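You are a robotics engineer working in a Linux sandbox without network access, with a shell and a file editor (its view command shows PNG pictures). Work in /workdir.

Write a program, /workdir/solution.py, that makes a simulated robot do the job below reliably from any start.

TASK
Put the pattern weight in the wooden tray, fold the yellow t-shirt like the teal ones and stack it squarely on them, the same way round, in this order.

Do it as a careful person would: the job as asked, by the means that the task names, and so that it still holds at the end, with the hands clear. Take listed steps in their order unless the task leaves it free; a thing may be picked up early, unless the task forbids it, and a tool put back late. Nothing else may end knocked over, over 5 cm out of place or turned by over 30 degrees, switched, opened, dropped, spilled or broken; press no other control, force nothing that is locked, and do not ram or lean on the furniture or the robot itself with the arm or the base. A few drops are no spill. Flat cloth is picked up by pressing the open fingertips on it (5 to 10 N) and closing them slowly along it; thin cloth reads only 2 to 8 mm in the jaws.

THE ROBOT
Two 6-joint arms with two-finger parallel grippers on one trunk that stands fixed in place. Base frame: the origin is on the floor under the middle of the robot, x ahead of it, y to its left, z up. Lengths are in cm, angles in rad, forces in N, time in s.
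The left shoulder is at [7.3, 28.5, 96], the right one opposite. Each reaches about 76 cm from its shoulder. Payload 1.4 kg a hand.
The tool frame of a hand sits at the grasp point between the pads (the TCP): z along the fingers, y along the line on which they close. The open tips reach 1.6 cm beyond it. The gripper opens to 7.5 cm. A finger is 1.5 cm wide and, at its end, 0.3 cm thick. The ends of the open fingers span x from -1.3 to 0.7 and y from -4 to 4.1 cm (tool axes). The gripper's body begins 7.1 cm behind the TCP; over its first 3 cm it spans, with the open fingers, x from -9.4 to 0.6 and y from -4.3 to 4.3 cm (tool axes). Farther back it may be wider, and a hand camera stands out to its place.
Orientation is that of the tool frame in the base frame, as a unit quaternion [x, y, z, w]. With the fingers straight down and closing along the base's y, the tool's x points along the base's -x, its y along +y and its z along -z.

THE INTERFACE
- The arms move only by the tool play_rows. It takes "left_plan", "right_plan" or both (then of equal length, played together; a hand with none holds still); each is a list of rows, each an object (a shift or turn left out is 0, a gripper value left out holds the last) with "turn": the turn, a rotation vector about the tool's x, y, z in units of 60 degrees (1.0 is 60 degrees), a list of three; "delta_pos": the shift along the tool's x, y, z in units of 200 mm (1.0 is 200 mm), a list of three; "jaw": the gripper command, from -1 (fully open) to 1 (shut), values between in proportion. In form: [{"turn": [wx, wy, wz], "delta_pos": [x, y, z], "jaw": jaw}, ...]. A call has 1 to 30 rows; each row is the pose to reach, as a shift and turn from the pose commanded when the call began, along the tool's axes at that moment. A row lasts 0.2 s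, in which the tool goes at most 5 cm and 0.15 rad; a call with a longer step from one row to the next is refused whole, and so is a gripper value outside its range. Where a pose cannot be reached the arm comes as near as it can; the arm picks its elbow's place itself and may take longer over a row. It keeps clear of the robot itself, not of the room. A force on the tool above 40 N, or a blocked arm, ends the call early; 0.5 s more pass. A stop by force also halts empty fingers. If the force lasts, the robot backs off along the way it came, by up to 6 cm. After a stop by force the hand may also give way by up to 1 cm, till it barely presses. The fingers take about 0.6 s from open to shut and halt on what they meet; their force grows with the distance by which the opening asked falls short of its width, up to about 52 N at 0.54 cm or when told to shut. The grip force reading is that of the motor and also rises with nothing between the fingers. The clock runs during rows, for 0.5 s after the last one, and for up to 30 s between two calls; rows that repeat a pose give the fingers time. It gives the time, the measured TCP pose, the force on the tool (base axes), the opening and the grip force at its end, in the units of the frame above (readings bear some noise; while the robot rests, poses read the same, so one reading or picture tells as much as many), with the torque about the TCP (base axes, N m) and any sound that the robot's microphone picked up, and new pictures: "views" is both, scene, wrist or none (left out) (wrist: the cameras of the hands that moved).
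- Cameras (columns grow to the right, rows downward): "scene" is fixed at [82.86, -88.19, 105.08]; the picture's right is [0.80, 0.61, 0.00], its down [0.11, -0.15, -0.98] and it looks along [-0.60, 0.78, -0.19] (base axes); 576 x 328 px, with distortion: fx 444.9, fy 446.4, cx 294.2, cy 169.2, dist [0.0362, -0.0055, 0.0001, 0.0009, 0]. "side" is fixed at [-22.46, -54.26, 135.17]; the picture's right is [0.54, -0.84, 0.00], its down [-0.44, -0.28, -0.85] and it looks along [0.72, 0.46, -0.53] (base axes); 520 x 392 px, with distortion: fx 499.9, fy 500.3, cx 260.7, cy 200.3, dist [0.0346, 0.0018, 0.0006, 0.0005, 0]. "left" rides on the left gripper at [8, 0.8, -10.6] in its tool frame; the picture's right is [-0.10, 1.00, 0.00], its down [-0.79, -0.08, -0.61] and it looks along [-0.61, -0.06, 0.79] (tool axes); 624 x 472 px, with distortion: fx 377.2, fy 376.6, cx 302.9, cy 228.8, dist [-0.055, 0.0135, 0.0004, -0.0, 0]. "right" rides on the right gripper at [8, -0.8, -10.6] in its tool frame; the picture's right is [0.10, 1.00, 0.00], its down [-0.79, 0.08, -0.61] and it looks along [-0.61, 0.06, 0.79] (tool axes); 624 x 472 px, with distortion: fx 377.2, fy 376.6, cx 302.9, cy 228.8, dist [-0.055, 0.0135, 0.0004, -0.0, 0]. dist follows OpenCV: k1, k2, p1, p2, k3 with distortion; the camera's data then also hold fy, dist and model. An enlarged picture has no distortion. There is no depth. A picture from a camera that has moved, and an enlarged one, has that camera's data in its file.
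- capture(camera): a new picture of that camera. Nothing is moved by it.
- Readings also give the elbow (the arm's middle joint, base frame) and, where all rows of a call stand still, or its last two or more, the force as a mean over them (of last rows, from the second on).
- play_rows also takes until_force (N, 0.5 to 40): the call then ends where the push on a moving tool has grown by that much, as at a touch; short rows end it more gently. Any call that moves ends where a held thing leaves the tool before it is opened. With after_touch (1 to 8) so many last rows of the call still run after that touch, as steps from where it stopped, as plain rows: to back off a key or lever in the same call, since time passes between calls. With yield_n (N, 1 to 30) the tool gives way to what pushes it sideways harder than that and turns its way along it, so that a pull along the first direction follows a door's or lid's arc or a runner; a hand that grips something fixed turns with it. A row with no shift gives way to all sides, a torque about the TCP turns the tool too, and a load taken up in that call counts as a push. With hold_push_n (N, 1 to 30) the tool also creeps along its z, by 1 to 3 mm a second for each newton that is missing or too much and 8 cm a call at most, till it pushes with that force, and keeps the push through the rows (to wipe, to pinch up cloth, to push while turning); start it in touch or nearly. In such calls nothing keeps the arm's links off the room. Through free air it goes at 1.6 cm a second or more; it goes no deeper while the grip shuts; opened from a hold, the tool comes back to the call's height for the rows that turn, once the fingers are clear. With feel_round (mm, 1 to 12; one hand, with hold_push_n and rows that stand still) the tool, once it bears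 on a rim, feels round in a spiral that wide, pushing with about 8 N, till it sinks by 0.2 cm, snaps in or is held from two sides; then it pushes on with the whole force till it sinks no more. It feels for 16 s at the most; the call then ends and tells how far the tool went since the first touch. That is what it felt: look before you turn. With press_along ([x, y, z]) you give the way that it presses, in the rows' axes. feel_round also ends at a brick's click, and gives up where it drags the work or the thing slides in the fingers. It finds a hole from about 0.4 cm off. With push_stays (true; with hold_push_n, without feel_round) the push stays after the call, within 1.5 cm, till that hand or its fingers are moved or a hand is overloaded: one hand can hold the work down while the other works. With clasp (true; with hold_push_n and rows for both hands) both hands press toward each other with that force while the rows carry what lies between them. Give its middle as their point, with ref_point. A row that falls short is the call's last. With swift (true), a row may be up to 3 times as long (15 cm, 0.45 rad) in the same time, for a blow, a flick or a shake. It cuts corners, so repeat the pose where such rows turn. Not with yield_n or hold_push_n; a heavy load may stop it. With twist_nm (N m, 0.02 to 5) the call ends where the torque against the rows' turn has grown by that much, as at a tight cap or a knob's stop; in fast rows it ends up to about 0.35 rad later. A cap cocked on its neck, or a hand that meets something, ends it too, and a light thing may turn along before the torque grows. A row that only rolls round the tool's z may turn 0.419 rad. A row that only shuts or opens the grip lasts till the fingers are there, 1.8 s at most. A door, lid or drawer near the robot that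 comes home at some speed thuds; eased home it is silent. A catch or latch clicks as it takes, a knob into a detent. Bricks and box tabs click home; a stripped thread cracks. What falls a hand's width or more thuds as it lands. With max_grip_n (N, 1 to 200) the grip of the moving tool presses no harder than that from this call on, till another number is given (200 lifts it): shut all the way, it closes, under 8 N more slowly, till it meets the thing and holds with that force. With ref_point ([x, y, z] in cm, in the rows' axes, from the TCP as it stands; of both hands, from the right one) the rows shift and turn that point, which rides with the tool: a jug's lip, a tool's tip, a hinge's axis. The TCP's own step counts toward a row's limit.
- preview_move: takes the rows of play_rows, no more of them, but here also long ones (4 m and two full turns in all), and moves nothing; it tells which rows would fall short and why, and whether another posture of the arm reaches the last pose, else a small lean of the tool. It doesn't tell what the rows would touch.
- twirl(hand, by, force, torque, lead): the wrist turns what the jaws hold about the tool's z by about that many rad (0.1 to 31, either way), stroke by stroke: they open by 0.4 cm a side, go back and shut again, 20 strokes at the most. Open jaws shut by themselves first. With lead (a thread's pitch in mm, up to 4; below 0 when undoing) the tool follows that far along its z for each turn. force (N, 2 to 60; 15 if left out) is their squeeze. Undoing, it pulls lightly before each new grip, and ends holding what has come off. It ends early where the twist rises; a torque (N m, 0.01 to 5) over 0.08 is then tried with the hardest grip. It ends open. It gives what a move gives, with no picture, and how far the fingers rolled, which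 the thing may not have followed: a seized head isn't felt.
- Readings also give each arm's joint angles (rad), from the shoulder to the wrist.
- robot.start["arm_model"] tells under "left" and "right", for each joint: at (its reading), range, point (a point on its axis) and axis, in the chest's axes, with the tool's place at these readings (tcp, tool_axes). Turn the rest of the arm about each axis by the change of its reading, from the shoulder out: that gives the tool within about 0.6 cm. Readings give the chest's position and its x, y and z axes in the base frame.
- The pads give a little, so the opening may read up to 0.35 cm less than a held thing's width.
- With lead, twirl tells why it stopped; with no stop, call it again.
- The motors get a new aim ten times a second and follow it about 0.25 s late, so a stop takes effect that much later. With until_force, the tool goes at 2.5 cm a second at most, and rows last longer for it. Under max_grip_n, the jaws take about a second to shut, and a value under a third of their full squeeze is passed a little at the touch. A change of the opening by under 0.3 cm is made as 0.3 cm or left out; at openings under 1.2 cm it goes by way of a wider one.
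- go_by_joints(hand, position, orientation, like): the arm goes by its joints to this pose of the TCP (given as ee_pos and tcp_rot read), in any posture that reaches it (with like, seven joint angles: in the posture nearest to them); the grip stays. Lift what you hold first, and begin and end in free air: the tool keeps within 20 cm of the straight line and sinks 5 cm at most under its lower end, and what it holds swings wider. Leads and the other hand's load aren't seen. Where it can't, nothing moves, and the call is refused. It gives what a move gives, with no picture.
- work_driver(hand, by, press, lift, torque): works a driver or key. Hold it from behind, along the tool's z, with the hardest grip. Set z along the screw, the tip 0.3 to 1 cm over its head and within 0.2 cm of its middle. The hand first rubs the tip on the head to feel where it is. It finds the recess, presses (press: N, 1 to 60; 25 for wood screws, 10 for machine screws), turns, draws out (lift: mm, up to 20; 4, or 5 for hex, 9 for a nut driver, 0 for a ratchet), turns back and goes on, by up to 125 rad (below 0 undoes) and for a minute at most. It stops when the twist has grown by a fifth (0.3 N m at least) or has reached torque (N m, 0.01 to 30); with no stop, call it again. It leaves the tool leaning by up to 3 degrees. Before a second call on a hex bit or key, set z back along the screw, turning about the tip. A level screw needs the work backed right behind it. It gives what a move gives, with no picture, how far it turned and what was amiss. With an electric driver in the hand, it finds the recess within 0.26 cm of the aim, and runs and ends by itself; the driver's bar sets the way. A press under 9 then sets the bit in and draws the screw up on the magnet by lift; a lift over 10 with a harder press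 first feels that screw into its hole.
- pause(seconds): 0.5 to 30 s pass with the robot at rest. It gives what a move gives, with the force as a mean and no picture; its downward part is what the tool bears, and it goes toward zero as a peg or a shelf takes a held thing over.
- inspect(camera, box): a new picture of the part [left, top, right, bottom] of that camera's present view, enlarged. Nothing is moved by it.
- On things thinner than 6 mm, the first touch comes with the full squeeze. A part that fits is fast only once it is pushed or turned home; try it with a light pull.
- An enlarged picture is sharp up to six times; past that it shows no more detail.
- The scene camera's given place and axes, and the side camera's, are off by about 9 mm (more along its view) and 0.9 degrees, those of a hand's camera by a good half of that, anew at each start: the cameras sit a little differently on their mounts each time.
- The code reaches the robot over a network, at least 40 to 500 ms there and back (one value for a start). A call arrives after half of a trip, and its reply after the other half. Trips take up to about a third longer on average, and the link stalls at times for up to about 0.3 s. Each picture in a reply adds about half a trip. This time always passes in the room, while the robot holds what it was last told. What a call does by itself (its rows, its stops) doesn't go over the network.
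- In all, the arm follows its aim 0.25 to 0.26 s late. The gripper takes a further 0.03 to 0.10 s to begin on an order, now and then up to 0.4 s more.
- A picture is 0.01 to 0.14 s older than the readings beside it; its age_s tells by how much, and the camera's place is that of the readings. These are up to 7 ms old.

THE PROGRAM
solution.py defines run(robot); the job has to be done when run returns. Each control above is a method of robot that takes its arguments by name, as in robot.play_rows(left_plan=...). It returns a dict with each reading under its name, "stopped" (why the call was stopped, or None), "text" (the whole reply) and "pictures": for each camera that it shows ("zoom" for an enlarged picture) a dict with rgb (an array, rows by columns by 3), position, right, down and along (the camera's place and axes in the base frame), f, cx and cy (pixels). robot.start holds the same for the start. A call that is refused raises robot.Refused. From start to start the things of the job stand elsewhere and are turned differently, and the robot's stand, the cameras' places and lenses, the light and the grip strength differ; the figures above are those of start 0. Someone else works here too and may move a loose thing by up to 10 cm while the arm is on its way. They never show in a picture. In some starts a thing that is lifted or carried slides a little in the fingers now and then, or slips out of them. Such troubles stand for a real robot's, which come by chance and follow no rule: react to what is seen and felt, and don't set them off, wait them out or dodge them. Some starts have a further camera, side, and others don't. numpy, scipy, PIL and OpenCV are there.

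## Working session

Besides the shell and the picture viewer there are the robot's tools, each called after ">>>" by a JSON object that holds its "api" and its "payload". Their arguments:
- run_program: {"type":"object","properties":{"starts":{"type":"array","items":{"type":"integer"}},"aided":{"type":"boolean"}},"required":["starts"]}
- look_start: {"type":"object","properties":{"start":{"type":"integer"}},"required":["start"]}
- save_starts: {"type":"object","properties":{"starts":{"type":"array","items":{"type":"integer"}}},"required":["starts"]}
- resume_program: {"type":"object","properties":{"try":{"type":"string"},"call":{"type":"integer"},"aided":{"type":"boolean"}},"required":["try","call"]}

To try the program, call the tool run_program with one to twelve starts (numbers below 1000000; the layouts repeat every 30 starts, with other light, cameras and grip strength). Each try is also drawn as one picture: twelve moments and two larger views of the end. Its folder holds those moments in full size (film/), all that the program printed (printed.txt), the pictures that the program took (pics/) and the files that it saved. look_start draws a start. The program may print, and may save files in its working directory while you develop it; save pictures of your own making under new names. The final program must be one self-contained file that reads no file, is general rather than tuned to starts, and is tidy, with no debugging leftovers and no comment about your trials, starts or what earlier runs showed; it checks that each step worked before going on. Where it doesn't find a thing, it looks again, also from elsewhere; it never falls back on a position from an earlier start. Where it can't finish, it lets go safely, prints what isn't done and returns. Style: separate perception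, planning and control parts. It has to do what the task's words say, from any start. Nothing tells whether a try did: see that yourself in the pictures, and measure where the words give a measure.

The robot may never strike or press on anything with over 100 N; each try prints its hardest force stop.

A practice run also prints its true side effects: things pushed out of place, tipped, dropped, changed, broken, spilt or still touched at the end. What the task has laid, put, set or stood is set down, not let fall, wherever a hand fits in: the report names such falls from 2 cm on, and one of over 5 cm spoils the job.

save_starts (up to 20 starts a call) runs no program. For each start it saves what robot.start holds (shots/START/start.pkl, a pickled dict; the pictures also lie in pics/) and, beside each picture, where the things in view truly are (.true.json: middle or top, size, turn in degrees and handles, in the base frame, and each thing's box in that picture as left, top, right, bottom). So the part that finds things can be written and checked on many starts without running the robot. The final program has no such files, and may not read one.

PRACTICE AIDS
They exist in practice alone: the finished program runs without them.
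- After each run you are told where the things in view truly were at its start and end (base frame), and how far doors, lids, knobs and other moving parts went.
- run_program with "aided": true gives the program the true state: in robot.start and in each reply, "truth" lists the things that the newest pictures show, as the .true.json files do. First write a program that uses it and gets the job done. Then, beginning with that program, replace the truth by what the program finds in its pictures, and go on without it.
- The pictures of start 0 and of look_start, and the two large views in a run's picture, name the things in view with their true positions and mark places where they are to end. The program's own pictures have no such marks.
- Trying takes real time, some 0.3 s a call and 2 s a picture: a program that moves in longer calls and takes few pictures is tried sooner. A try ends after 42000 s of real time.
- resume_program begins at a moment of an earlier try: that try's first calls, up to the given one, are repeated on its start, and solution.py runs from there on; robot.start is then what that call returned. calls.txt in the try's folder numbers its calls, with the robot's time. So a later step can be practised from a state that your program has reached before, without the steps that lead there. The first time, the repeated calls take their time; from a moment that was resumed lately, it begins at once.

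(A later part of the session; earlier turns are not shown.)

```bash
cd /workdir/dev; cat src/e_shirt.py; cat src/f_plan.py
```

```text
# ======================================================================================
# Perception: how the shirt lies
# ======================================================================================

class Pattern:
    """The flat t-shirt: x runs from the hem's middle to the collar, y across."""
    LENGTH, HALF_WIDTH = 38.5, 13.5
    HEM, ARMPIT, CUFF, SLEEVE_TIP, SHOULDER, NECK = np.array(
        [(0, HALF_WIDTH), (22.8, HALF_WIDTH), (22.3, 17.6), (29.0, 21.3), (34.7, 11.0), (LENGTH, 3.8)])
    SCALE, ORIGIN = 4, np.array([-25.0, -45.0])

    def __init__(self):
        half = np.array([self.HEM, self.ARMPIT, self.CUFF, self.SLEEVE_TIP, self.SHOULDER, self.NECK])
        self.outline = np.vstack([half, half[::-1] * (1, -1)])
        mask = np.zeros((85 * self.SCALE, 90 * self.SCALE), np.uint8)
        cv2.fillPoly(mask, [np.round((self.outline - self.ORIGIN)[:, ::-1] * self.SCALE).astype(np.int32)], 1)
        beyond = (ndimage.distance_transform_edt(1 - mask) - ndimage.distance_transform_edt(mask)) / self.SCALE
        slope = np.dstack(np.gradient(ndimage.gaussian_filter(beyond, 1.5)))
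        self.field = np.dstack([beyond, slope / (np.linalg.norm(slope, axis=-1, keepdims=True) + 1e-6)])

    def lookup(self, points):
        """For points in the pattern's frame: how far outside its outline, and the outline's normal."""
        cells = np.clip(np.round((points - self.ORIGIN) * self.SCALE).astype(int), 0, np.array(self.field.shape[:2]) - 1)
        found = self.field[cells[..., 0], cells[..., 1]]
        return found[..., 0], found[..., 1:]

    def agreement(self, points, normals):
        """How well outline points follow the pattern's; those inside it may be folds and cost nothing."""
        beyond, own = self.lookup(points)
        along = np.clip((own * normals).sum(-1), 0, 1) ** 6
        return np.exp(-beyond ** 2 / 1.6) * along - 0.3 * np.clip(beyond - 0.7, 0, 4)

    def fit(self, patch, angles=np.radians(np.arange(0, 360, 6))):
        """The frame in which the pattern best explains a patch of cloth, and the length of outline that it explains."""
        points, normals = patch.rim(1.0)
        middle = np.array([0.55 * self.LENGTH, 0.0])

        def best_of(angles, centre, offsets):
            grid = np.array(list(itertools.product(offsets, repeat=2)))
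            results = []
            for angle in angles:
                frame = Frame(centre, angle)
                scores = self.agreement(frame.local(points) + middle - grid[:, None], normals @ rot_z(angle)[:2, :2]).sum(1)
                results.append((scores.max(), angle, frame.world(grid[scores.argmax()])))
            return sorted(results, key=lambda result: -result[0])

        rough = best_of(angles, patch.middle, np.arange(-9, 9.1, 1.0))[:4]
        fine = [best_of(angle + np.radians(np.arange(-4, 5)), centre, np.arange(-1.25, 1.3, 0.25))[0] for _, angle, centre in rough]
        score, angle, centre = max(fine, key=lambda result: result[0])
        return Frame(Frame(centre, angle).world(-middle), angle), score


PATTERN = Pattern()


def far_corners(patch):
    """Two points of a heap that stick out and lie far apart, the sharper one first."""
    points, _ = patch.rim(0.5)
    kernel = disc(3.5 * patch.chart.scale)
    sharp = 0.5 - patch.chart.sample(cv2.filter2D(patch.mask.astype(np.float32), -1, kernel / kernel.sum()), points)
    score = np.linalg.norm(points[:, None] - points, axis=-1) + 25 * (sharp[:, None] + sharp)
    return points[sorted(np.unravel_index(score.argmax(), score.shape), key=lambda k: -sharp[k])]


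def end_corners(patch, angle):
    """The two corners of the straightest edge that faces about this way, the left one first."""
    points, normals = patch.rim(0.5)
    edges = []
    for turn in np.radians(np.arange(-45, 46, 3)):
        behind = (points @ heading(angle + turn)).max() - points @ heading(angle + turn)
        support = np.exp(-(behind / 1.6) ** 2) * np.clip(normals @ heading(angle + turn), 0, 1) ** 4
        edges.append((support.sum() * math.cos(0.8 * turn), angle + turn))
    local = Frame(patch.middle, max(edges)[1]).local(points)
    behind = local[:, 0].max() - local[:, 0]
    return points[[np.argmax(side * local[:, 1] - 0.9 * behind - np.maximum(behind - 5, 0)) for side in (1, -1)]]


def find_neckline(views, top, height, width):
    """Looks for the dark arc of a front neckline near a frame on a shirt's top edge that points out of the collar.

    The arc is so wide a line. Gives how dark it is, and the frame that fits it best.
    """
    chart = TableMap(views, Frame(top.world((-4, 0)), top.angle), (20, 20), 8, height)
    shifts = np.array(list(itertools.product(np.arange(-2.5, 2.6, 0.25), repeat=2)))
    turns = np.radians([-12, 0, 12])
    arc = np.array([[(-0.5, 0) - headings(np.radians(np.arange(-70, 71, 5))) * (np.array([6.2, 5.0]) + beside) @ rot_z(turn)[:2, :2].T
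                     for beside in (-width, 0, width)] for turn in turns])
    places = top.world(shifts[:, None, None, None] + arc)
    results = []
    for layer, weight in zip(chart.layers, chart.weights):
        light = chart.sample(ndimage.gaussian_filter(layer[..., 2], width * chart.scale / 4), places)
        clear = chart.sample((weight > 0) & ~is_bare(layer), places).min(2) > 0.9
        darker = np.minimum(light[:, :, 0], light[:, :, 2]) - light[:, :, 1]
        scores = (np.clip(darker, -0.05, 0.08) * clear).mean(-1)
        shift, turn = np.unravel_index(scores.argmax(), scores.shape)
        results.append((scores.max(), Frame(top.world(shifts[shift]), top.angle + turns[turn])))
    return max(results, key=lambda result: result[0])


# ======================================================================================
# Planning: tool poses, paths and viewpoints
# ======================================================================================

class Unfinished(Exception):
    """A step of the job cannot be done."""


class Blocked(Exception):
    """A move cannot be made, or the robot ended it early."""


def mirrored(hand, degrees):
    """Joint angles from a posture given for both arms alike, with the azimuth counted inward."""
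    side = SIDE[hand]
    return np.radians(degrees) * (-side, 1, 1, 1, side, side)


REST = {'left': mirrored('left', (0, -25, 118, 70, 0, 0)), 'right': mirrored('right', (-28, -25, 118, 70, 0, 0))}
SURVEY = (((20, 20, 90, 65, 0, 0), (-20, 20, 90, 65, 0, 0)),
          ((60, 20, 100, 80, 60, 35), (-40, 20, 70, 80, 0, 105)),
          ((70, 0, 85, 80, 40, 105), (-30, 0, 95, 80, 45, 80)),
          ((35, 35, 70, 75, -10, -50), (-40, 0, 85, 80, -20, -105)),
          ((35, 20, 60, 80, -40, -105), (-35, 0, 100, 80, -50, -70)),
          ((10, 10, 65, 80, -55, -105), (-20, 0, 70, 80, -60, -105)),
          ((-10, 0, 100, 80, -20, -105), (20, 20, 60, 80, -40, -105)),
          ((-5, 10, 100, 60, -30, -70), (20, 35, 70, 75, -10, -50)),
          ((15, 45, 55, 55, 15, 20), (50, 20, 100, 80, 55, 45)),
          ((5, 0, 100, 80, 0, 0), (65, 0, 85, 80, 50, 105)),
          ((28, 0, 100, 80, 40, 70), (15, 45, 55, 55, 15, 20)))


@dataclass
class Pose:
    """Where the fingertips are and how the tool is turned.

    The fingers point by tilt toward the direction yaw; they close across it, and level unless there is a lean.
    """
    tip: np.ndarray
    yaw: float
    tilt: float = 0.0
    lean: float = 0.0

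    def axes(self):
        return rot_z(self.yaw) @ rot_y(-self.tilt) @ TOOL_DOWN @ rot_x(self.lean)

    def angles(self):
        return np.array([self.yaw, self.tilt, self.lean])

    def slant(self):
        """The angle between the fingers and straight down."""
        return math.acos(math.cos(self.tilt) * math.cos(self.lean))

    def moved(self, shift):
        return Pose(self.tip + shift, *self.angles())

    def toward(self, other, share):
        return Pose(self.tip + share * (other.tip - self.tip), *(self.angles() + share * (other.angles() - self.angles())))


def shifted(poses, shift):
    return {hand: pose.moved(shift) for hand, pose in poses.items()}


def outward(hand, place):
    return bearing(place[:2] - SHOULDER[hand][:2])


def reach_distance(hand, places):
    return np.linalg.norm(np.asarray(places)[..., :2] - SHOULDER[hand][:2], axis=-1)


def closing_yaw(hand, place, closing):
    """The more comfortable of the two yaws at which the fingers close along this direction."""
    return outward(hand, place) + wrap(closing + math.pi / 2 - outward(hand, place), math.pi)


class Reach:
    """Finds joint angles and tool orientations for the calibrated arms; an arm that is not named rests."""
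    JOINT_MARGIN, BODY_GAP, ARM_GAP, RESTING_GAP, TABLE_GAP = 0.07, 0.5, 2.2, 5.5, 0.3
    TOLERANCE = 0.03
    LOOSE, LEVEL, FIRM = np.array([1.0, 1.0, 1.5]), np.array([1.0, 1.0, 5.0]), np.array([6.0, 1.0, 5.0])

    def __init__(self, models):
        self.models = models
        self.resting = {hand: arm_balls(hand, REST[hand]) for hand in HANDS}

    def joints(self, hand, pose):
        axes = pose.axes()
        return self.models[hand].joints(pose.tip - TIP_Z * axes[:, 2], axes)

    def pose(self, hand, q):
        place, axes = self.models[hand].tool(q, 0)
        yaw, tilt, lean = Rotation.from_matrix(axes @ TOOL_DOWN).as_euler('ZYX')
        return Pose(place + TIP_Z * axes[:, 2], outward(hand, place) + wrap(yaw - outward(hand, place)), -tilt, -lean)

    def strains(self, poses):
        """By how much these poses overstep each limit, in rad or what is like it; 0 where they don't."""
        balls, found = dict(self.resting), []
        for hand, pose in poses.items():
            q = self.joints(hand, pose)
            balls[hand] = arm_balls(hand, q + self.models[hand].offset)
            found += [self.JOINT_MARGIN - joint_margins(q), [(self.BODY_GAP - body_gap(balls[hand])) / 15,
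                                                             (self.TABLE_GAP - lowest_point(balls[hand], 13)) / 15]]
        least = self.ARM_GAP if len(poses) == 2 else self.RESTING_GAP
        found.append((least - ball_gaps(balls['left'], balls['right']).min(1)) / 15)
        return np.maximum(np.concatenate(found), 0)

    def reaches(self, poses):
        return self.strains(poses).max() < self.TOLERANCE

    def settle(self, wanted, stiffness=LOOSE, start=None):
        """Poses at the wanted places, turned as little from the wanted orientations as the arms need, or None."""
        if not self.strains(wanted).any():
            return wanted
        aim, weights = np.concatenate([pose.angles() for pose in wanted.values()]), np.tile(stiffness, len(wanted))

        def poses_at(angles):
            return {hand: Pose(wanted[hand].tip, *own) for hand, own in zip(wanted, angles.reshape(-1, 3))}

        def misfits(angles):
            return np.concatenate([weights * (angles - aim), 25 * self.strains(poses_at(angles))])

        easy = {hand: Pose(pose.tip, outward(hand, pose.tip), 0.6) for hand, pose in wanted.items()}
        for first in (start or wanted, easy):
            angles = np.concatenate([first[hand].angles() for hand in wanted])
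            poses = poses_at(optimize.least_squares(misfits, angles, xtol=2e-3, ftol=2e-3, max_nfev=25).x)
            if self.reaches(poses):
                return poses
        return None

    def track(self, rows, stiffness, start):
        """Settled poses for a list of wanted ones, each sought from the one before."""
        track = [start]
        for wanted in rows:
            poses = self.settle(wanted, stiffness, track[-1])
            if poses is None:
                raise Blocked(f'{[np.round(pose.tip).tolist() for pose in wanted.values()]} is out of reach')
            track.append(poses)
        return track[1:]


def rows_through(stations, speed):
    """Evenly paced poses per hand, one for each row, along stations of which the first is the present one."""
    keys = np.array([[[*station[hand].tip, *station[hand].angles()] for hand in stations[0]] for station in stations])
    legs = np.linalg.norm(np.diff(keys, axis=0) * (1, 1, 1, 15, 10, 10), axis=2).max(1)
    run = np.concatenate([[0], np.cumsum(legs + 1e-6)])
    steps = math.ceil(run[-1] / speed / 0.2) + 1
    pace = np.cumsum(np.minimum(np.minimum(np.arange(steps), np.arange(steps)[::-1]) + 0.7, 2.0))
    values = interpolate.interp1d(run / run[-1], keys, axis=0)(pace / pace[-1])
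    return [{hand: Pose(own[:3], *own[3:]) for hand, own in zip(stations[0], row)} for row in values]


def joint_path(starts, goals, clearance):
    """An eased path of joint angles per hand, raised where it would dip toward the table."""
    steps = 2
    for hand, goal in goals.items():
        way = length(forward(hand, goal)[0] - forward(hand, starts[hand])[0])
        steps = max(steps, math.ceil(way / 6), math.ceil(length(goal - starts[hand]) / 0.24))
    paths = {}
    for hand, goal in goals.items():
        floor = min(clearance, *(lowest_point(arm_balls(hand, q)) for q in (starts[hand], goal)))
        paths[hand] = []
        for i in range(steps):
            q = starts[hand] + ease((i + 1) / steps) * (goal - starts[hand])
            for _ in range(30):
                if lowest_point(arm_balls(hand, q)) > floor - 0.01:
                    break
                q = q - (0, 0.015, 0.005, 0, 0, 0)
            paths[hand].append(q)
    return paths


def least_gap(starts, paths):
    steps = len(next(iter(paths.values())))
    return min(arm_gap({**starts, **{hand: path[i] for hand, path in paths.items()}}) for i in range(steps))


class Viewpoints:
    """Chooses arm postures from which the hand cameras see given places well."""

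    def __init__(self, eyes, allowed):
        self.eyes, self.options = eyes, []
        postures = itertools.product(range(-50, 81, 10), ((0, 65), (0, 85), (0, 100), (20, 50), (20, 70), (20, 90), (40, 40), (40, 60), (55, 35)),
                                     (60, 80), range(-60, 61, 20), (-105, -70, -35, 0, 35, 70, 105))
        for (azimuth, arm, *wrist), hand in itertools.product(postures, HANDS):
            q = mirrored(hand, (azimuth, *arm, *wrist))
            place, axes = eyes.models[hand].tool(q, 0)
            shift, turn = eyes.mounts[hand]
            if (axes @ turn)[2, 2] < -0.8 and place[2] > TABLE_Z + 18 and allowed(arm_balls(hand, q)[10:]):
                if arm_gap({**REST, hand: q}) > 5 and body_gap(arm_balls(hand, q)) > 1:
                    self.options.append((hand, q, place + axes @ shift, axes @ turn))
        self.places, self.axes = (np.array([option[i] for option in self.options]) for i in (2, 3))
        self.is_left = np.array([option[0] == 'left' for option in self.options])

    def quality(self, points):
        """How well each option sees each point, from 0 to 1."""
        offsets = points - self.places[:, None]
        local, distance = offsets @ self.axes, np.linalg.norm(offsets, axis=-1)
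        visible = np.zeros(distance.shape, bool)
        for hand, own in zip(HANDS, (self.is_left, ~self.is_left)):
            free = np.pad(~grown(self.eyes.grippers[hand], 16)[10:-10, 10:-10], 10)
            pixels = (local[own] / np.maximum(local[own][..., 2:], 1e-3)) @ self.eyes.lenses[hand].T
            visible[own] = free[np.clip(pixels[..., 1], 0, free.shape[0] - 1).astype(int),
                                np.clip(pixels[..., 0], 0, free.shape[1] - 1).astype(int)]
        return visible * np.clip((-offsets[..., 2] / distance - 0.6) / 0.4, 0, 1) * np.minimum(1, 42 / distance)

    def choose(self, centre, radius, count, hands=HANDS):
        """So many postures, from different places, that together cover this disc on the table."""
        grid = np.array(list(itertools.product(np.linspace(-1, 1, 13), repeat=2)))
        points = np.array([at_height(centre + radius * g, 1.0) for g in grid if length(g) <= 1.01])
        quality = self.quality(points) * np.array([option[0] in hands for option in self.options])[:, None]
        covered, fresh, chosen = np.zeros(len(points)), np.ones(len(quality)), []
        for _ in range(count):
            best = int(np.argmax(fresh * ((1 - np.exp(-1.5 * quality)) @ np.exp(-1.5 * covered))))
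            covered += quality[best]
            fresh *= np.clip(np.linalg.norm(self.places - self.places[best], axis=1) / 9, 0, 1)
            chosen.append(self.options[best][:2])
        return chosen


class Terrain:
    """A coarse grid of the table, for carrying something low and around what lies there."""
    STEP = 2.0

    def __init__(self, table, obstacles):
        """Each obstacle is a function that gives the distance to it, and its height."""
        self.places = np.stack(np.meshgrid(np.arange(10, 80, self.STEP), np.arange(-70, 60, self.STEP), indexing='ij'), -1)
        self.edge = table.local(self.places)[..., 0]
        distances = np.array([distance(self.places) for distance, _ in obstacles])
        self.room = np.minimum(distances.min(0), self.edge)
        self.heights = np.max([height * np.clip((7.5 - d) / 3, 0, 1) for d, (_, height) in zip(distances, obstacles)], axis=0)

    def cell(self, place):
        return int(np.linalg.norm(self.places - place, axis=-1).argmin())

    def handover(self, start):
        """A free spot that both hands reach with ease."""
        far = np.max([reach_distance(hand, self.places) for hand in HANDS], axis=0)
        cost = np.maximum(far, 50) + 0.15 * np.linalg.norm(self.places - start, axis=-1) + 6 * np.maximum(7 - self.room, 0)
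        return self.places.reshape(-1, 2)[cost.argmin()]

    def route(self, hand, start, goal):
        """Places from start to goal, and the height that has to be cleared at each."""
        out = reach_distance(hand, self.places)
        cost = (1 + 2 * self.heights + 5 * np.maximum(4 - self.edge, 0) + 3 * np.maximum(out - 59, 0) + 3 * np.maximum(24 - out, 0)).ravel()
        index = np.arange(cost.size).reshape(out.shape)
        links = [(index[:-1], index[1:], 1.0), (index[:, :-1], index[:, 1:], 1.0),
                 (index[:-1, :-1], index[1:, 1:], 1.41), (index[:-1, 1:], index[1:, :-1], 1.41)]
        a, b, size = (np.concatenate([np.broadcast_to(link[i], link[0].shape).ravel() for link in links]) for i in range(3))
        graph = sparse.csr_matrix((size * (cost[a] + cost[b]), (a, b)), shape=(cost.size,) * 2)
        previous = sparse.csgraph.dijkstra(graph, directed=False, indices=self.cell(goal), return_predecessors=True)[1]
        cells = [self.cell(start)]
        while previous[cells[-1]] >= 0:
            cells.append(previous[cells[-1]])
        places = np.vstack([start, start, self.places.reshape(-1, 2)[cells[1:-1]], goal, goal])
        places[1:-1] = ndimage.uniform_filter1d(places, 3, axis=0)[1:-1]
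        return places, self.heights.ravel()[[self.cell(place) for place in places]]


def choose_site(table, obstacles):
    """Where to spread the shirt: a frame at the place of its collar that points toward its hem."""
    body = np.array(list(itertools.product(np.linspace(2.5, PATTERN.LENGTH + 1, 8), np.linspace(-14, 14, 7))))
    sleeves = np.array(list(itertools.product((9, 16), (-19, -16, 16, 19))))
    best = []
    for x, y, angle in itertools.product(np.arange(23, 46, 1.0), np.arange(-30, 31, 1.5), np.radians(np.arange(-50, 51, 10))):
        site = Frame(np.array([x, y]), angle)
        far = max(reach_distance(hand, site.world((PATTERN.LENGTH - 3, 8 * SIDE[hand]))) for hand in HANDS)
        shoulders = {hand: site.world((4, 11 * SIDE[hand])) for hand in HANDS}
        cost = far + 12 * abs(wrap(angle - table.angle))
        cost += sum(1.5 * max(28 - reach_distance(hand, place), 0) + 3 * max(27 - place[0], 0) for hand, place in shoulders.items())
        for points, weight in ((site.world(body), 8.0), (site.world(sleeves), 2.0)):
            room = min(table.local(points)[:, 0].min(), *(box.distance(points).min() for box in obstacles))
            cost += weight * max(1.5 - room, 0)
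        best.append((cost, site))
    return min(best, key=lambda option: option[0])[1]
```

```bash
cd /workdir/dev; cat src/f_push.py; cat src/g_ctrl.py; cat src/i_shirt.py
```

```text
# ======================================================================================
# Planning: sliding the pile of folded shirts
# ======================================================================================

@dataclass
class Stroke:
    """A push on the pile: in which quarter of its frame, how far to the right of its middle, and how far."""
    quarter: int
    offset: float
    distance: float


class Pusher:
    """Plans pushes with the shut fingertips, which go ahead of the hand so that they touch the lowest shirt only."""
    GYRATION = 7.2
    RUN_UP, TIP_HEIGHT, LEAD, LEAST_LEAD = 2.5, 0.7, 0.55, 0.1
    RADII, ANGLES = np.arange(20, 72, 2.5), np.radians(np.arange(-180, 181, 15))
    SLANTS = sorted(itertools.product(np.arange(-0.6, 0.7, 0.15), (0.55, 0.4, 0.25, 0.1, 0.7, 0.85)),
                    key=lambda slant: abs(slant[0]) + 4 * abs(slant[1] - 0.55))

    def __init__(self, reach, hand):
        self.reach, self.hand = reach, hand
        leads = [[self.best_lead(SHOULDER[hand][:2] + (radius, 0), angle) for angle in self.ANGLES] for radius in self.RADII]
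        self.leads = interpolate.RegularGridInterpolator((self.RADII, self.ANGLES), leads, bounds_error=False, fill_value=-1.0)

    def pose(self, place, direction, side, tilt=0.0, lead=LEAD):
        """The pose that pushes at this place with the back of one finger or the other."""
        yaw = outward(self.hand, place) + wrap(direction + side * math.pi / 2 - outward(self.hand, place))
        return Pose(at_height(place - 0.3 * heading(direction), self.TIP_HEIGHT), yaw, tilt, side * lead)

    def best_lead(self, place, direction):
        for (tilt, lead), side in itertools.product(self.SLANTS, (1, -1)):
            if joint_margins(self.reach.joints(self.hand, self.pose(place, direction, side, tilt, lead))).min() > Reach.JOINT_MARGIN:
                return min(lead, self.LEAD)
        return -1.0

    def advance(self, states, quarter, offset, distance):
        """The pile's x, y and angle after a push, where it is touched then, and the push's direction."""
        turn = offset * np.maximum(distance, 0) / self.GYRATION ** 2
        direction = states[..., 2] + quarter * math.pi / 2
        middle = states[..., :2] + (distance * np.sinc(turn / 2 / math.pi))[..., None] * headings(direction + turn / 2)
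        direction = direction + turn
        touch = middle - (PILE_SIZE[quarter % 2] / 2)[..., None] * headings(direction) - offset[..., None] * headings(direction + math.pi / 2)
        return np.concatenate([middle, (states[..., 2] + turn)[..., None]], -1), touch, direction

    def plan(self, start, miss, crowding):
        """A few strokes that bring the pile to where its miss is small.

        Both functions take rows of the pile's x, y and angle; crowding also takes where it is touched.
        """
        options = np.array(list(itertools.product(range(4), (0, -1.3, 1.3, -2.6, 2.6, -4, 4), (1.5, 3, 4.5, 6, 8, 10))))
        options = options[(options[:, 0] != 2) | (np.abs(options[:, 1]) < 2)]
        quarter, offset, distance = options[:, 0].astype(int), options[:, 1], options[:, 2]
        states, costs, plans = np.array([[*start.origin, start.angle]]), np.zeros(1), [[]]
        best = (8 * miss(states)[0], [])
        for _ in range(5):
            cost = costs[:, None] + 5.0 + distance * (0.4 + 0.05 * np.abs(offset))
            for share in (-self.RUN_UP / distance, 0.5, 1.0):
                after, touch, direction = self.advance(states[:, None], quarter, offset, share * distance)
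                away = touch - SHOULDER[self.hand][:2]
                lead = self.leads(np.stack([np.linalg.norm(away, axis=-1), wrap(direction - np.arctan2(away[..., 1], away[..., 0]))], -1))
                cost = cost + (self.LEAD - lead) * (2 + distance) + 100 * (lead < self.LEAST_LEAD) + 10 * crowding(after, touch)
            order = np.argsort(cost + 2.0 * miss(after), axis=None)[:4000]
            order = order[np.sort(np.unique(np.round(after.reshape(-1, 3)[order] / (2, 2, 0.12)), axis=0, return_index=True)[1])[:250]]
            order = np.append(order, np.argmin(cost + 8 * miss(after)))
            states, costs = after.reshape(-1, 3)[order], cost.ravel()[order]
            plans = [plans[k // len(options)] + [k % len(options)] for k in order]
            best = min(best, (costs[-1] + 8 * miss(states[-1]), plans[-1]))
        return [Stroke(quarter[k], offset[k], distance[k]) for k in best[1]]

    def rows(self, frame, stroke):
        """The poses of a stroke from its run-up on."""
        distances = np.linspace(-self.RUN_UP, stroke.distance, math.ceil((stroke.distance + self.RUN_UP) / 1.2) + 1)
        same = np.ones(len(distances), int)
        _, places, directions = self.advance(np.array([*frame.origin, frame.angle]), stroke.quarter * same, stroke.offset * same, distances)
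        options = []
        for side in (1, -1):
            track = []
            for place, direction in zip(places, directions):
                poses = self.reach.settle({self.hand: self.pose(place, direction, side)}, np.array([3.0, 0.7, 2.0]), track[-1] if track else None)
                if poses is None or side * poses[self.hand].lean < 0:
                    break
                track.append(poses)
            turned = [abs(wrap(poses[self.hand].yaw - outward(self.hand, places[0]))) for poses in track]
            options.append((max(turned, default=0) - len(track), side, track))
        track = min(options)[2]
        if len(track) < 4:
            raise Blocked('the pile cannot be pushed from that side')
        return track


def on_pile(states, along, across):
    """Where a point of the pile lies, for rows of its x, y and angle."""
    return states[..., :2] + along * headings(states[..., 2]) + across * headings(states[..., 2] + math.pi / 2)


def laying_miss(states):
    """By how much the pile is not where both hands can lay a shirt on it."""
    beyond = [abs(wrap(states[..., 2])) * 15 - 6]
    for hand in HANDS:
        near, far = (on_pile(states, along, 7 * SIDE[hand]) for along in (-9, 9))
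        beyond += [reach_distance(hand, far) - 65.5, reach_distance(hand, near) - 58, 28 - near[..., 0], 25 - reach_distance(hand, near)]
    return np.maximum(beyond, 0).sum(0)


# ======================================================================================
# Control: moving the arms
# ======================================================================================

class Arms:
    """Plays paths of joint angles, making up for the joints' friction and the wrists' slowness."""
    FRICTION = np.radians([0.38, 1.2, 1.0, 0.9, 0.68, 0.6])
    LEAD = np.array([0.0, 0.0, 0.0, 0.8, 0.6, 0.7])

    def __init__(self, robot):
        self.robot, self.reply = robot, robot.start
        self.reach = Reach({hand: ArmModel(hand) for hand in HANDS})
        self.q = {hand: read_joints(self.reply, hand) for hand in HANDS}
        self.aim, self.sent, self.pose, self.adrift = {}, {}, {}, set()
        self.way = {hand: np.zeros(6) for hand in HANDS}
        self.drive = {hand: np.zeros(6) for hand in HANDS}
        self.friction = {hand: self.FRICTION.copy() for hand in HANDS}
        for hand in HANDS:
            self.restart(hand)

    def take(self, reply):
        self.reply = reply
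        for hand in HANDS:
            q = read_joints(reply, hand)
            self.way[hand] = np.clip(self.way[hand] + (q - self.q[hand]) / 0.01, -1, 1)
            self.q[hand] = q

    def restart(self, hand):
        """Go on from the measured pose, as the commanded one is known only roughly."""
        self.aim[hand], self.sent[hand], self.drive[hand] = self.q[hand], forward(hand, self.q[hand]), np.zeros(6)
        self.pose[hand] = self.reach.pose(hand, self.q[hand])
        self.adrift.add(hand)

    def anchor(self, hand):
        """In free air, make the robot's commanded pose the one that is assumed here."""
        place, axes = self.sent[hand]
        try:
            self.take(self.robot.go_by_joints(hand=hand, position=place.tolist(), like=list(self.reply[hand + '_joint angles']),
                                              orientation=Rotation.from_matrix(axes).as_quat().tolist()))
        except self.robot.Refused:
            return
        if self.reply['stopped']:
            self.restart(hand)
        else:
            self.adrift.discard(hand)

    def tip(self, hand):
        place, axes = self.reach.models[hand].tool(self.q[hand], self.way[hand])
        return place + TIP_Z * axes[:, 2]

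    def opening(self, hand):
        return self.reply[hand + '_gripper_width']

    def commands(self, hand, path):
        """The joint angles to ask for so that the arm follows this path."""
        before, asked = self.aim[hand], []
        drive = self.drive[hand]
        for q, after in zip(path, path[1:] + path[-1:]):
            drive = np.clip(drive + (q - before) / 0.005, -1, 1)
            wanted = q + drive * self.friction[hand] + self.LEAD * np.clip(after - q, -0.2, 0.2)
            asked.append(np.clip(wanted, JOINT_LOW - (0, 0, 0.1, 0, 0, 0) + 0.01, JOINT_HIGH - 0.01))
            before = q
        self.aim[hand], self.drive[hand] = path[-1], drive
        return asked

    def play(self, paths, openings=None, settle=0, **options):
        """Follow a list of joint angles per hand, one for each row; openings gives the jaws' gap per row."""
        if least_gap(self.aim, paths) < min(0.0, arm_gap(self.aim) - 0.5):
            raise Blocked('the arms would meet')
        paths = {hand: list(path) + [path[-1]] * settle for hand, path in paths.items()}
        asked = {hand: [forward(hand, q) for q in self.commands(hand, path)] for hand, path in paths.items()}
        rows, before = [], {hand: self.sent[hand] for hand in paths}
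        for i in range(len(next(iter(paths.values())))):
            steps = {hand: (asked[hand][i][0] - before[hand][0], turn_between(before[hand][1], asked[hand][i][1])) for hand in paths}
            parts = max(max(math.ceil(length(shift) / 14.5), math.ceil(length(turn) / 0.43), 1) for shift, turn in steps.values())
            for share in np.arange(1, parts + 1) / parts:
                poses = {hand: (before[hand][0] + share * shift, before[hand][1] @ rot_vec(share * turn))
                         for hand, (shift, turn) in steps.items()}
                rows.append((poses, openings[i] if openings and i < len(openings) else None))
            before = rows[-1][0]
        for first in range(0, len(rows), 30):
            last = first + 30 >= len(rows)
            self.send(rows[first:first + 30], {key: value for key, value in options.items() if last or key != 'views'})

    def send(self, rows, options):
        plans = {}
        for hand in rows[0][0]:
            place, axes = self.sent[hand]
            plan = plans[hand + '_plan'] = []
            for poses, opening in rows:
                plan.append({'delta_pos': ((poses[hand][0] - place) @ axes / 20).tolist(),
                             'turn': (turn_between(axes, poses[hand][1]) / (math.pi / 3)).tolist()})
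                if opening is not None:
                    plan[-1]['jaw'] = 1 - 2 * float(opening) / JAW_OPEN
        self.take(self.robot.play_rows(**plans, swift=True, **options))
        self.sent.update(rows[-1][0])
        if self.reply['stopped'] or 'out of reach' in self.reply['text']:
            for hand in rows[0][0]:
                self.restart(hand)
            raise Blocked(self.reply['stopped'] or 'a pose is out of reach')

    def learn_friction(self):
        """After a long move that has settled: shift the friction estimates by part of what is left over."""
        for hand in HANDS:
            left_over = (self.aim[hand] - self.q[hand]) * np.trunc(self.drive[hand])
            self.friction[hand] = np.clip(self.friction[hand] + 0.25 * np.clip(left_over, -0.008, 0.008),
                                          0.4 * self.FRICTION, 1.8 * self.FRICTION)

    def travel(self, goals, opening=None, clearance=10.0, **options):
        """Go through free air to these joint angles, one arm after the other where they would meet."""
        orders = [[goals]] + [[{hand: goals[hand]} for hand in order] for order in itertools.permutations(goals)]
        plans = []
        for order in orders:
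            now, legs, gap = dict(self.aim), [], 1.5
            for leg in order:
                legs.append(joint_path(now, leg, clearance))
                gap = min(gap, least_gap(now, legs[-1]))
                now.update(leg)
            plans.append((gap, legs))
        for paths in max(plans, key=lambda plan: plan[0])[1]:
            self.play(paths, [opening], **options)

    def go(self, poses, opening=None, **options):
        """Travel to these poses."""
        poses = self.reach.track([poses], Reach.LOOSE, poses)[0]
        self.travel({hand: self.reach.joints(hand, pose) for hand, pose in poses.items()}, opening, **options)
        self.pose.update(poses)

    def poses(self, hands):
        return {hand: self.pose[hand] for hand in hands}

    def follow(self, rows, openings=None, stiffness=Reach.LOOSE, **options):
        """Pass through poses per hand, one for each row, as nearly in their orientation as the arms can."""
        track = self.reach.track(rows, stiffness, self.poses(rows[0]))
        self.play({hand: [self.reach.joints(hand, poses[hand]) for poses in track] for hand in rows[0]}, openings, **options)
        self.pose.update(track[-1])

    def glide(self, stations, speed=20.0, opening=None, **options):
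        """Pass smoothly through these stations."""
        self.follow(rows_through([self.poses(stations[0]), *stations], speed), [opening], **options)

    def shift(self, hands, shift, speed=20.0, **options):
        self.glide([shifted(self.poses(hands), shift)], speed, **options)

    def jaws(self, hands, opening, **options):
        self.play({hand: [self.aim[hand]] for hand in hands}, [opening], **options)

    def rest(self, hands=HANDS, opening=JAW_OPEN):
        goals = {hand: REST[hand] for hand in hands}
        goals = {hand: q for hand, q in goals.items() if length(q - self.aim[hand]) > 0.02}
        if goals:
            self.travel(goals, opening)
        for hand in self.adrift.intersection(hands):
            self.anchor(hand)

    def view(self, hand):
        return View(hand, self.reply['pictures'][hand], self.q[hand], self.way[hand], self.q[other_hand(hand)])


class ClothHands:
    """Pinches, carries and lays cloth."""
    PRESS, HELD = 1.0, 0.06

    def __init__(self, bench):
        self.bench, self.arms, self.reach = bench, bench.arms, bench.reach

    def holding(self):
        return [hand for hand in HANDS if self.HELD < self.arms.opening(hand) < 2.5]

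    def pinch(self, poses, opening, rise=6.0):
        """Press the open fingertips down at these poses and shut them."""
        arms = self.arms
        arms.rest([hand for hand in HANDS if hand not in poses])
        arms.go(shifted(poses, rise * UP), opening, settle=1)
        heights = [0.75 * rise, 0.3 * rise + 0.8, 1.2, 0.7, 0.1, -self.PRESS / 2, -self.PRESS, -self.PRESS]
        arms.follow([shifted(poses, height * UP) for height in heights], stiffness=Reach.LEVEL)
        arms.follow([shifted(poses, -(self.PRESS + deeper) * UP) for deeper in (0.2, 0, 0.2, 0)], [opening / 2, 0.0], Reach.LEVEL)
        if set(poses) - set(self.holding()):
            raise Blocked('a hand has not caught the cloth')

    def release(self, hands, opening):
        self.arms.jaws(hands, opening)
        self.arms.shift(hands, 10 * UP, 30)

    def stretch(self, station, width):
        """Draw the hands apart until the cloth between them is taut; gives their distance then."""
        for _ in range(8):
            measured = length(self.arms.tip('left') - self.arms.tip('right'))
            if width - measured > 1.2 or len(self.holding()) < 2:
                break
            width += 3.5
            self.arms.glide([station(width)])
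        return measured + 0.3

    def swing_over(self, poses, goals, height, lean, speed):
        """Carry what is pinched in an arc to these places, leaning the fingers back on the way."""
        stations = []
        for share in np.linspace(0, 1, 9)[1:]:
            stations.append({})
            for hand, pose in poses.items():
                way = goals[hand] - pose.tip[:2]
                rise = max(0.38 * length(way), 2.5) * math.sin(share * math.pi) + height * share
                stations[-1][hand] = Pose(at_height(pose.tip[:2] + way * (1 - math.cos(share * math.pi)) / 2, rise), pose.yaw, pose.tilt,
                                          pose.lean - share * lean * (unit(way) @ heading(pose.yaw + math.pi / 2)))
        self.arms.glide(stations, speed, settle=1)


class Span:
    """Two hands that hold an edge of cloth between them, each turned to that edge as it was at the pinch."""

    def __init__(self, poses):
        gap = poses['left'].tip - poses['right'].tip
        self.width, self.angle = length(gap), bearing(gap) - math.pi / 2
        self.turns = {hand: np.clip(wrap(pose.yaw - self.angle), -0.5, 0.5) for hand, pose in poses.items()}
        self.leans = {hand: np.clip(pose.lean, -0.2, 0.2) for hand, pose in poses.items()}

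    def at(self, frame, along, height, width=None):
        half = (width or self.width) / 2
        return {hand: Pose(at_height(frame.world((along, SIDE[hand] * half)), height), frame.angle + self.turns[hand], 0.0, self.leans[hand])
                for hand in HANDS}


def pinch_poses(reach, places, closing, slack=0.5):
    """Poses that pinch at a place per hand, closing along a direction as far as the slack lets them, or None."""
    wanted = {}
    for hand, place in places.items():
        yaw = closing_yaw(hand, place, closing)
        yaw = outward(hand, place) + np.clip(yaw - outward(hand, place), -slack, slack)
        wanted[hand] = Pose(at_height(place, 0.0), yaw)
    if len(places) == 2:
        lean = np.clip((17 - length(places['left'] - places['right'])) / 30, 0, 0.2)
        for hand, pose in wanted.items():
            pose.lean = SIDE[hand] * lean
    return reach.settle(wanted, Reach.LEVEL)
```

```bash
cd /workdir/dev; cat src/h_job.py; cat harness.py
```

```text
# ======================================================================================
# The job
# ======================================================================================

class Bench:
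    """The robot at its table: looks around, and knows where the things last stood."""

    def __init__(self, robot):
        self.arms = Arms(robot)
        self.eyes = self.reach = self.viewpoints = None
        self.table = self.tray = self.pile = self.weight = self.cloth = None

    def survey(self):
        """Look over the whole table, calibrate the arms on these pictures and find the things."""
        arms, views = self.arms, []
        arms.rest()
        for postures in SURVEY:
            arms.travel({hand: mirrored(hand, posture) for hand, posture in zip(HANDS, postures)},
                        JAW_OPEN, settle=4, views='wrist')
            arms.learn_friction()
            views += [arms.view(hand) for hand in HANDS]
        arms.rest()
        self.settle_in(views)

    def settle_in(self, views):
        self.eyes = Eyes(views)
        self.reach = self.arms.reach = Reach(self.eyes.models)
        chart = TableMap([self.eyes.prepare(view) for view in views], Frame(np.array([50.0, -8.0]), 0.0), (96, 156), 3, 1.0)
        self.weight = find_weight(chart)
        cloth, teal = find_cloth(chart, [(self.weight, WEIGHT_RADIUS + 0.5)]), find_teal(chart)
        self.cloth = Patch(chart, cloth)
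        self.table = find_table(chart, self.cloth.middle)
        self.tray = find_tray(chart, self.table)
        self.pile = fit_box(chart.outline(teal))
        self.viewpoints = Viewpoints(self.eyes, self.has_room)

    def has_room(self, points):
        """Whether these points of a hand stay over the part of the table that is in use, and off the trunk."""
        local = self.table.local(points[:, :2])
        ends = self.table.local([self.tray.frame.origin, self.pile.frame.origin])[:, 1]
        return bool(local[:, 0].max() < 55 and ends.min() - 30 < local[:, 1].min() and local[:, 1].max() < ends.max() + 20
                    and points[:, 0].min() > 14)

    def let_go(self):
        """Open the hands that are down at the table and raise them."""
        arms = self.arms
        low = [hand for hand in HANDS if arms.tip(hand)[2] < TABLE_Z + 12]
        if low:
            arms.jaws(low, JAW_OPEN, settle=1)
            arms.pose.update({hand: self.reach.pose(hand, arms.aim[hand]) for hand in low})
            arms.shift(low, 12 * UP)
        if arms.adrift:
            arms.rest()

    def photograph(self, centre, radius, count, hands=HANDS):
        """Views of a disc on the table, taken with one hand at a time."""
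        chosen, views = self.viewpoints.choose(centre, radius, count, hands), []
        for hand in sorted(hands, key=lambda hand: -length(self.arms.aim[hand] - REST[hand])):
            postures = [q for who, q in chosen if who == hand]
            while postures:
                self.arms.rest([other_hand(hand)])
                postures.sort(key=lambda q: length(q - self.arms.aim[hand]))
                self.arms.travel({hand: postures.pop(0)}, JAW_OPEN, settle=4, views='wrist')
                views.append(self.eyes.prepare(self.arms.view(hand)))
        return views

    def chart(self, centre, radius, count, height, scale=5, hands=HANDS):
        views = self.photograph(centre, radius, count, hands)
        return TableMap(views, Frame(np.array(centre, float), self.table.angle), (2 * radius + 12,) * 2, scale, height)


class WeightStep:
    """Puts the pattern weight in the tray, by way of a spot in the middle if no arm reaches both."""
    EASY_TILT, MOST_TILT = 0.5, 0.73
    TRAY_FLOOR, TRAY_RIM = 0.5, 2.2
    GRIP_HEIGHT, CARRY_HEIGHT = 0.25, 1.6

    def __init__(self, bench):
        self.bench, self.arms, self.reach = bench, bench.arms, bench.reach

    def run(self):
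        bench = self.bench
        for _ in range(8):
            if bench.tray.distance(bench.weight) < -WEIGHT_RADIUS:
                return
            try:
                self.move_on()
            except Blocked:
                bench.let_go()
            self.look_again()
        raise Unfinished('the pattern weight is not in the tray')

    def look_again(self):
        bench = self.bench
        for radius, count in ((16, 3), (30, 6), (45, 10)):
            chart = bench.chart(bench.weight, radius, count, 1.0, 4)
            weight = find_weight(chart)
            if weight is not None:
                bench.weight = weight
                if length(weight - bench.tray.frame.origin) > 8:
                    chart = bench.chart(bench.tray.frame.origin, 20, 3, 1.0, 4)
                bench.tray = find_tray(chart, bench.table) or bench.tray
                return
        raise Unfinished('the pattern weight is lost from sight')

    def tilts(self, hand, place):
        """The tilts with which this hand can work at this place while the other one rests."""
        found = set()
        for tilt in np.arange(-0.4, self.MOST_TILT, 0.02):
            poses = [Pose(at_height(place, height), outward(hand, place), tilt) for height in (0, 5)]
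            if not any(self.reach.strains({hand: pose}).any() for pose in poses):
                found.add(tilt)
        return found

    def move_on(self):
        """Carry the weight to the tray, or to where it can be taken anew for that."""
        bench = self.bench
        terrain = Terrain(bench.table, [(bench.cloth.distance, 7.0), (bench.pile.distance, 4.2), (bench.tray.distance, self.TRAY_RIM)])
        handover = terrain.handover(bench.weight)
        spots = bench.tray.frame.world([(x * (bench.tray.size[0] / 2 - 5.5), 0) for x in (0, -1, 1)])
        options = []
        for hand in HANDS:
            taking = self.tilts(hand, bench.weight)
            for spot in spots:
                options += [(abs(tilt) + 0.03 * length(spot - spots[0]), hand, tilt, spot, True) for tilt in taking & self.tilts(hand, spot)]
            if length(handover - bench.weight) > 6:
                options += [(abs(tilt) + self.EASY_TILT, hand, tilt, handover, False) for tilt in taking & self.tilts(hand, handover)]
        if not options:
            raise Unfinished('the pattern weight or its tray is out of reach')
        _, hand, tilt, goal, into_tray = min(options, key=lambda option: option[0])
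        if self.pick_up(hand, tilt):
            self.carry(hand, *terrain.route(hand, bench.weight, goal), into_tray)

    def sight(self, hand):
        """The hand's present picture as a map of what lies around its fingers."""
        view = self.bench.eyes.prepare(self.arms.view(hand))
        return TableMap([view], Frame(self.arms.tip(hand)[:2], 0.0), (30, 30), 8, 0.7)

    def pick_up(self, hand, tilt):
        bench, arms = self.bench, self.arms

        def above(height):
            return {hand: Pose(at_height(bench.weight, height), outward(hand, bench.weight), tilt)}

        arms.rest([other_hand(hand)])
        arms.go(above(12), JAW_OPEN)
        for height in (8.0, 4.5):
            for _ in range(3):
                arms.glide([above(height)], settle=3, views='wrist')
                seen = find_weight(self.sight(hand))
                if seen is None:
                    return False
                moved, bench.weight = length(seen - bench.weight), seen
                if moved < 1.2:
                    break
        arms.glide([above(self.GRIP_HEIGHT)], 6.0, settle=2)
        arms.jaws([hand], 0.0, settle=1)
        if self.holds(hand):
            return True
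        bench.let_go()
        return False

    def holds(self, hand):
        return abs(self.arms.opening(hand) - 2 * WEIGHT_RADIUS + 0.2) < 0.7

    def carry(self, hand, places, heights, into_tray):
        bench, arms = self.bench, self.arms
        held, grip = arms.pose[hand], arms.tip(hand)[2] - TABLE_Z

        def over(place, height):
            return {hand: Pose(at_height(place, grip + height), outward(hand, place), held.tilt)}

        track = [over(place, height + self.CARRY_HEIGHT) for place, height in zip(places, heights)]
        arms.glide(track[:1], 6.0)
        for first in range(0, len(track), 9):
            bench.weight = arms.tip(hand)[:2]
            if not self.holds(hand):
                return bench.let_go()
            arms.follow(track[first:first + 9])
        floor = self.TRAY_FLOOR if into_tray else 0.0
        if into_tray and not self.is_over_tray(hand):
            back = np.flatnonzero(heights == heights.min())[-1]
            arms.follow(track[back:][::-1])
            places, floor = places[:back + 1], 0.0
        bench.weight = places[-1]
        arms.glide([over(places[-1], floor - 0.25)], 4.0, settle=1)
        return bench.let_go()

    def is_over_tray(self, hand):
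        """Whether there is wood all around the held weight, as far as the hand's camera sees."""
        self.arms.play({hand: [self.arms.aim[hand]]}, settle=1, views='wrist')
        chart = self.sight(hand)
        near = chart.seen & (np.linalg.norm(chart.places - self.arms.tip(hand)[:2], axis=-1) < 4.0)
        return is_bare(chart.tones)[near].sum() < 0.1 * near.sum() + 1


# ---- development harness (not part of the final program) ----
import pickle, time, traceback, json, os
np.set_printoptions(precision=1, suppress=True, linewidth=200)
LAYOUT={(52.6, -12.9): 0, (48.0, -8.1): 1, (53.7, -11.4): 2, (51.2, -7.0): 3, (35.7, 31.7): 4, (57.3, -4.3): 5, (55.1, 7.0): 6, (35.6, -0.3): 7, (41.2, -18.2): 8, (35.4, -7.8): 9, (40.2, -7.5): 10, (46.4, -7.7): 11, (52.1, -7.2): 12, (56.8, -6.1): 13, (49.8, -4.9): 14, (41.9, -11.3): 15, (46.1, -3.0): 16, (47.7, -18.1): 17, (53.0, -20.6): 18, (45.9, -5.0): 19, (39.4, -9.4): 20, (48.7, 0.9): 21, (49.3, -9.4): 22, (35.7, 27.2): 23, (43.2, -4.5): 24, (53.9, -4.4): 25, (51.4, -0.3): 26, (59.3, 6.5): 27, (56.9, -11.8): 28, (60.3, -8.5): 29}
class DEV:
    f = None; t0 = time.time(); n = 0; truth = {}; nchart = 0; bench = None; tag = ''
def log(*a):
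    if DEV.f is None: DEV.f = open('log.txt', 'w')
    print(*a, file=DEV.f, flush=True)
def note_truth(r):
    for t in r.get('truth') or []:
        if 'centre' in t: DEV.truth[t['name'] + ('0' if 'teal' in t['name'] and t['centre'][2] < 76 else '')] = t
def rgb_of(t):
    g = t[..., 2]; return np.clip(np.exp(np.stack([g - t[..., 1], g, g + t[..., 0]], -1)) * 190 - 8, 0, 255).astype(np.uint8)
def caller():
    st = [f.name for f in traceback.extract_stack()]
    skip = {'caller', 'call', 'send', 'play', 'run', 'take', '<module>', '_run_code', '_run_module_as_main', 'main', '_take', '<lambda>', 'devrun'}
    return '/'.join([s for s in st if s not in skip][-3:])
_take = Arms.take
def take(self, r):
    ts = self.reply['time_s']; _take(self, r); DEV.n += 1; note_truth(r); s = ''
    for h in HANDS:
        if h in getattr(DEV, 'moved', HANDS):
            p, R = self.reach.models[h].tool(self.aim[h], 0); p = p + TIP_Z * R[:, 2]
            s += f" |{h[0]} {self.tip(h) - (0, 0, 74)} e{self.tip(h) - p} F{np.round(r[h + '_ft_force']).astype(int)} w{r[h + '_gripper_width']:.2f}"
    if len(getattr(DEV, 'moved', HANDS)) == 2: s += ' g%.0f' % arm_gap(self.q)
    extra = [l for l in r['text'].split('\n') if any(w in l for w in ('out of reach', 'leant', 'sound', 'heard'))]
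    log(f"{DEV.n} t{r['time_s']:.0f} +{r['time_s'] - ts:.1f} R{time.time() - DEV.t0:.0f} {caller()}{s}", r['stopped'] or '', *extra)
Arms.take = take
_send = Arms.send
def send(self, rows, options):
    DEV.moved = list(rows[0][0]); _send(self, rows, options)
Arms.send = send
def slim(v):
    return dict(hand=v.hand, q=v.q, way=v.way, other_q=v.other_q, jpg=cv2.imencode('.png', v.rgb)[1], lens=v.lens, dist=v.dist, mount=v.mount, place=v.place, axes=v.axes, free=np.packbits(v.free) if v.free is not None else None)
def dump_chart(ch, tag):
    DEV.nchart += 1; name = f'ch{DEV.nchart:02d}_{tag}'
    cv2.imwrite(name + '.png', rgb_of(ch.tones))
    pickle.dump(dict(views=[slim(v) for v in ch.views], frame=(ch.frame.origin, ch.frame.angle), shape=ch.shape, scale=ch.scale, height=ch.height, truth=dict(DEV.truth), call=DEV.n, whites=DEV.bench.eyes.whites), open(name + '.pkl', 'wb'))
    log('CHART', name, 'call', DEV.n)
_settle = Bench.settle_in
def settle_in(self, views):
    DEV.bench = self
    pickle.dump([slim(v) for v in views], open('survey.pkl', 'wb'))
    _settle(self, views); dump_chart(self.cloth.chart, 'survey') if 0 else None
    log('misfit', self.eyes.misfit, 'friction', [np.degrees(f).round(2).tolist() for f in self.arms.friction.values()], 'options', len(self.viewpoints.options))
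    log('weight', self.weight, DEV.truth.get('pattern weight', {}).get('centre'), 'tray', self.tray, 'table', self.table)
Bench.settle_in = settle_in
def devrun(robot, body):
    note_truth(robot.start)
    y = DEV.truth.get('yellow t-shirt'); DEV.layout = y and LAYOUT.get(tuple(y['centre'][:2]))
    try: body(robot)
    except Exception:
        log(traceback.format_exc()); print(traceback.format_exc()[-200:])
    print('real %.0f' % (time.time() - DEV.t0))
def dry(robot): return type(robot).__name__ == 'Fake'
def shirt_truth():
    t = DEV.truth.get('yellow t-shirt'); return t and (t['lies_open'], round(t['top_z'] - 74, 1))
def restore(robot):
    import base64, zlib
    S = pickle.loads(zlib.decompress(base64.b64decode(STATE))); b = DEV.bench = Bench(robot); e = b.eyes = Eyes.__new__(Eyes); e.__dict__.update(S['eyes'])
    e.models = {h: ArmModel(h) for h in HANDS}
    for h, f in zip(HANDS, S['friction']): e.models[h].__dict__.update(S['models'][h]); b.arms.friction[h] = f
    b.reach = b.arms.reach = Reach(e.models); b.table = Frame(*S['table']); b.tray, b.pile = (Box(Frame(*S[k][:2]), S[k][2]) for k in ('tray', 'pile'))
    b.weight = b.tray.frame.origin; b.viewpoints = Viewpoints(e, b.has_room)
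    for h in HANDS:
        b.arms.restart(h); b.arms.anchor(h)
    return b
def snap(tag, centre=(46, -2), half=26, cam='scene'):
    robot = DEV.bench.arms.robot
    if dry(robot): return
    if not hasattr(DEV, 'cam'): DEV.cam = robot.capture(camera=cam)['pictures'][cam]; DEV.ns = 0
    c = DEV.cam; d = at_height(centre, 6) - c['position']; z = d @ c['along']; u, v = c['cx'] + c['f'] * (d @ c['right']) / z, c['cy'] + c['f'] * (d @ c['down']) / z; r = c['f'] * half / z
    H, W = c['rgb'].shape[:2]
    rep = robot.inspect(camera=cam, box=[int(max(u - r, 0)), int(max(v - 0.55 * r, 0)), int(min(u + r, W - 1)), int(min(v + 0.55 * r, H - 1))])
    DEV.ns += 1; cv2.imwrite(f'sn{DEV.ns:02d}_{tag}.png', rep['pictures']['zoom']['rgb'][..., ::-1])
```

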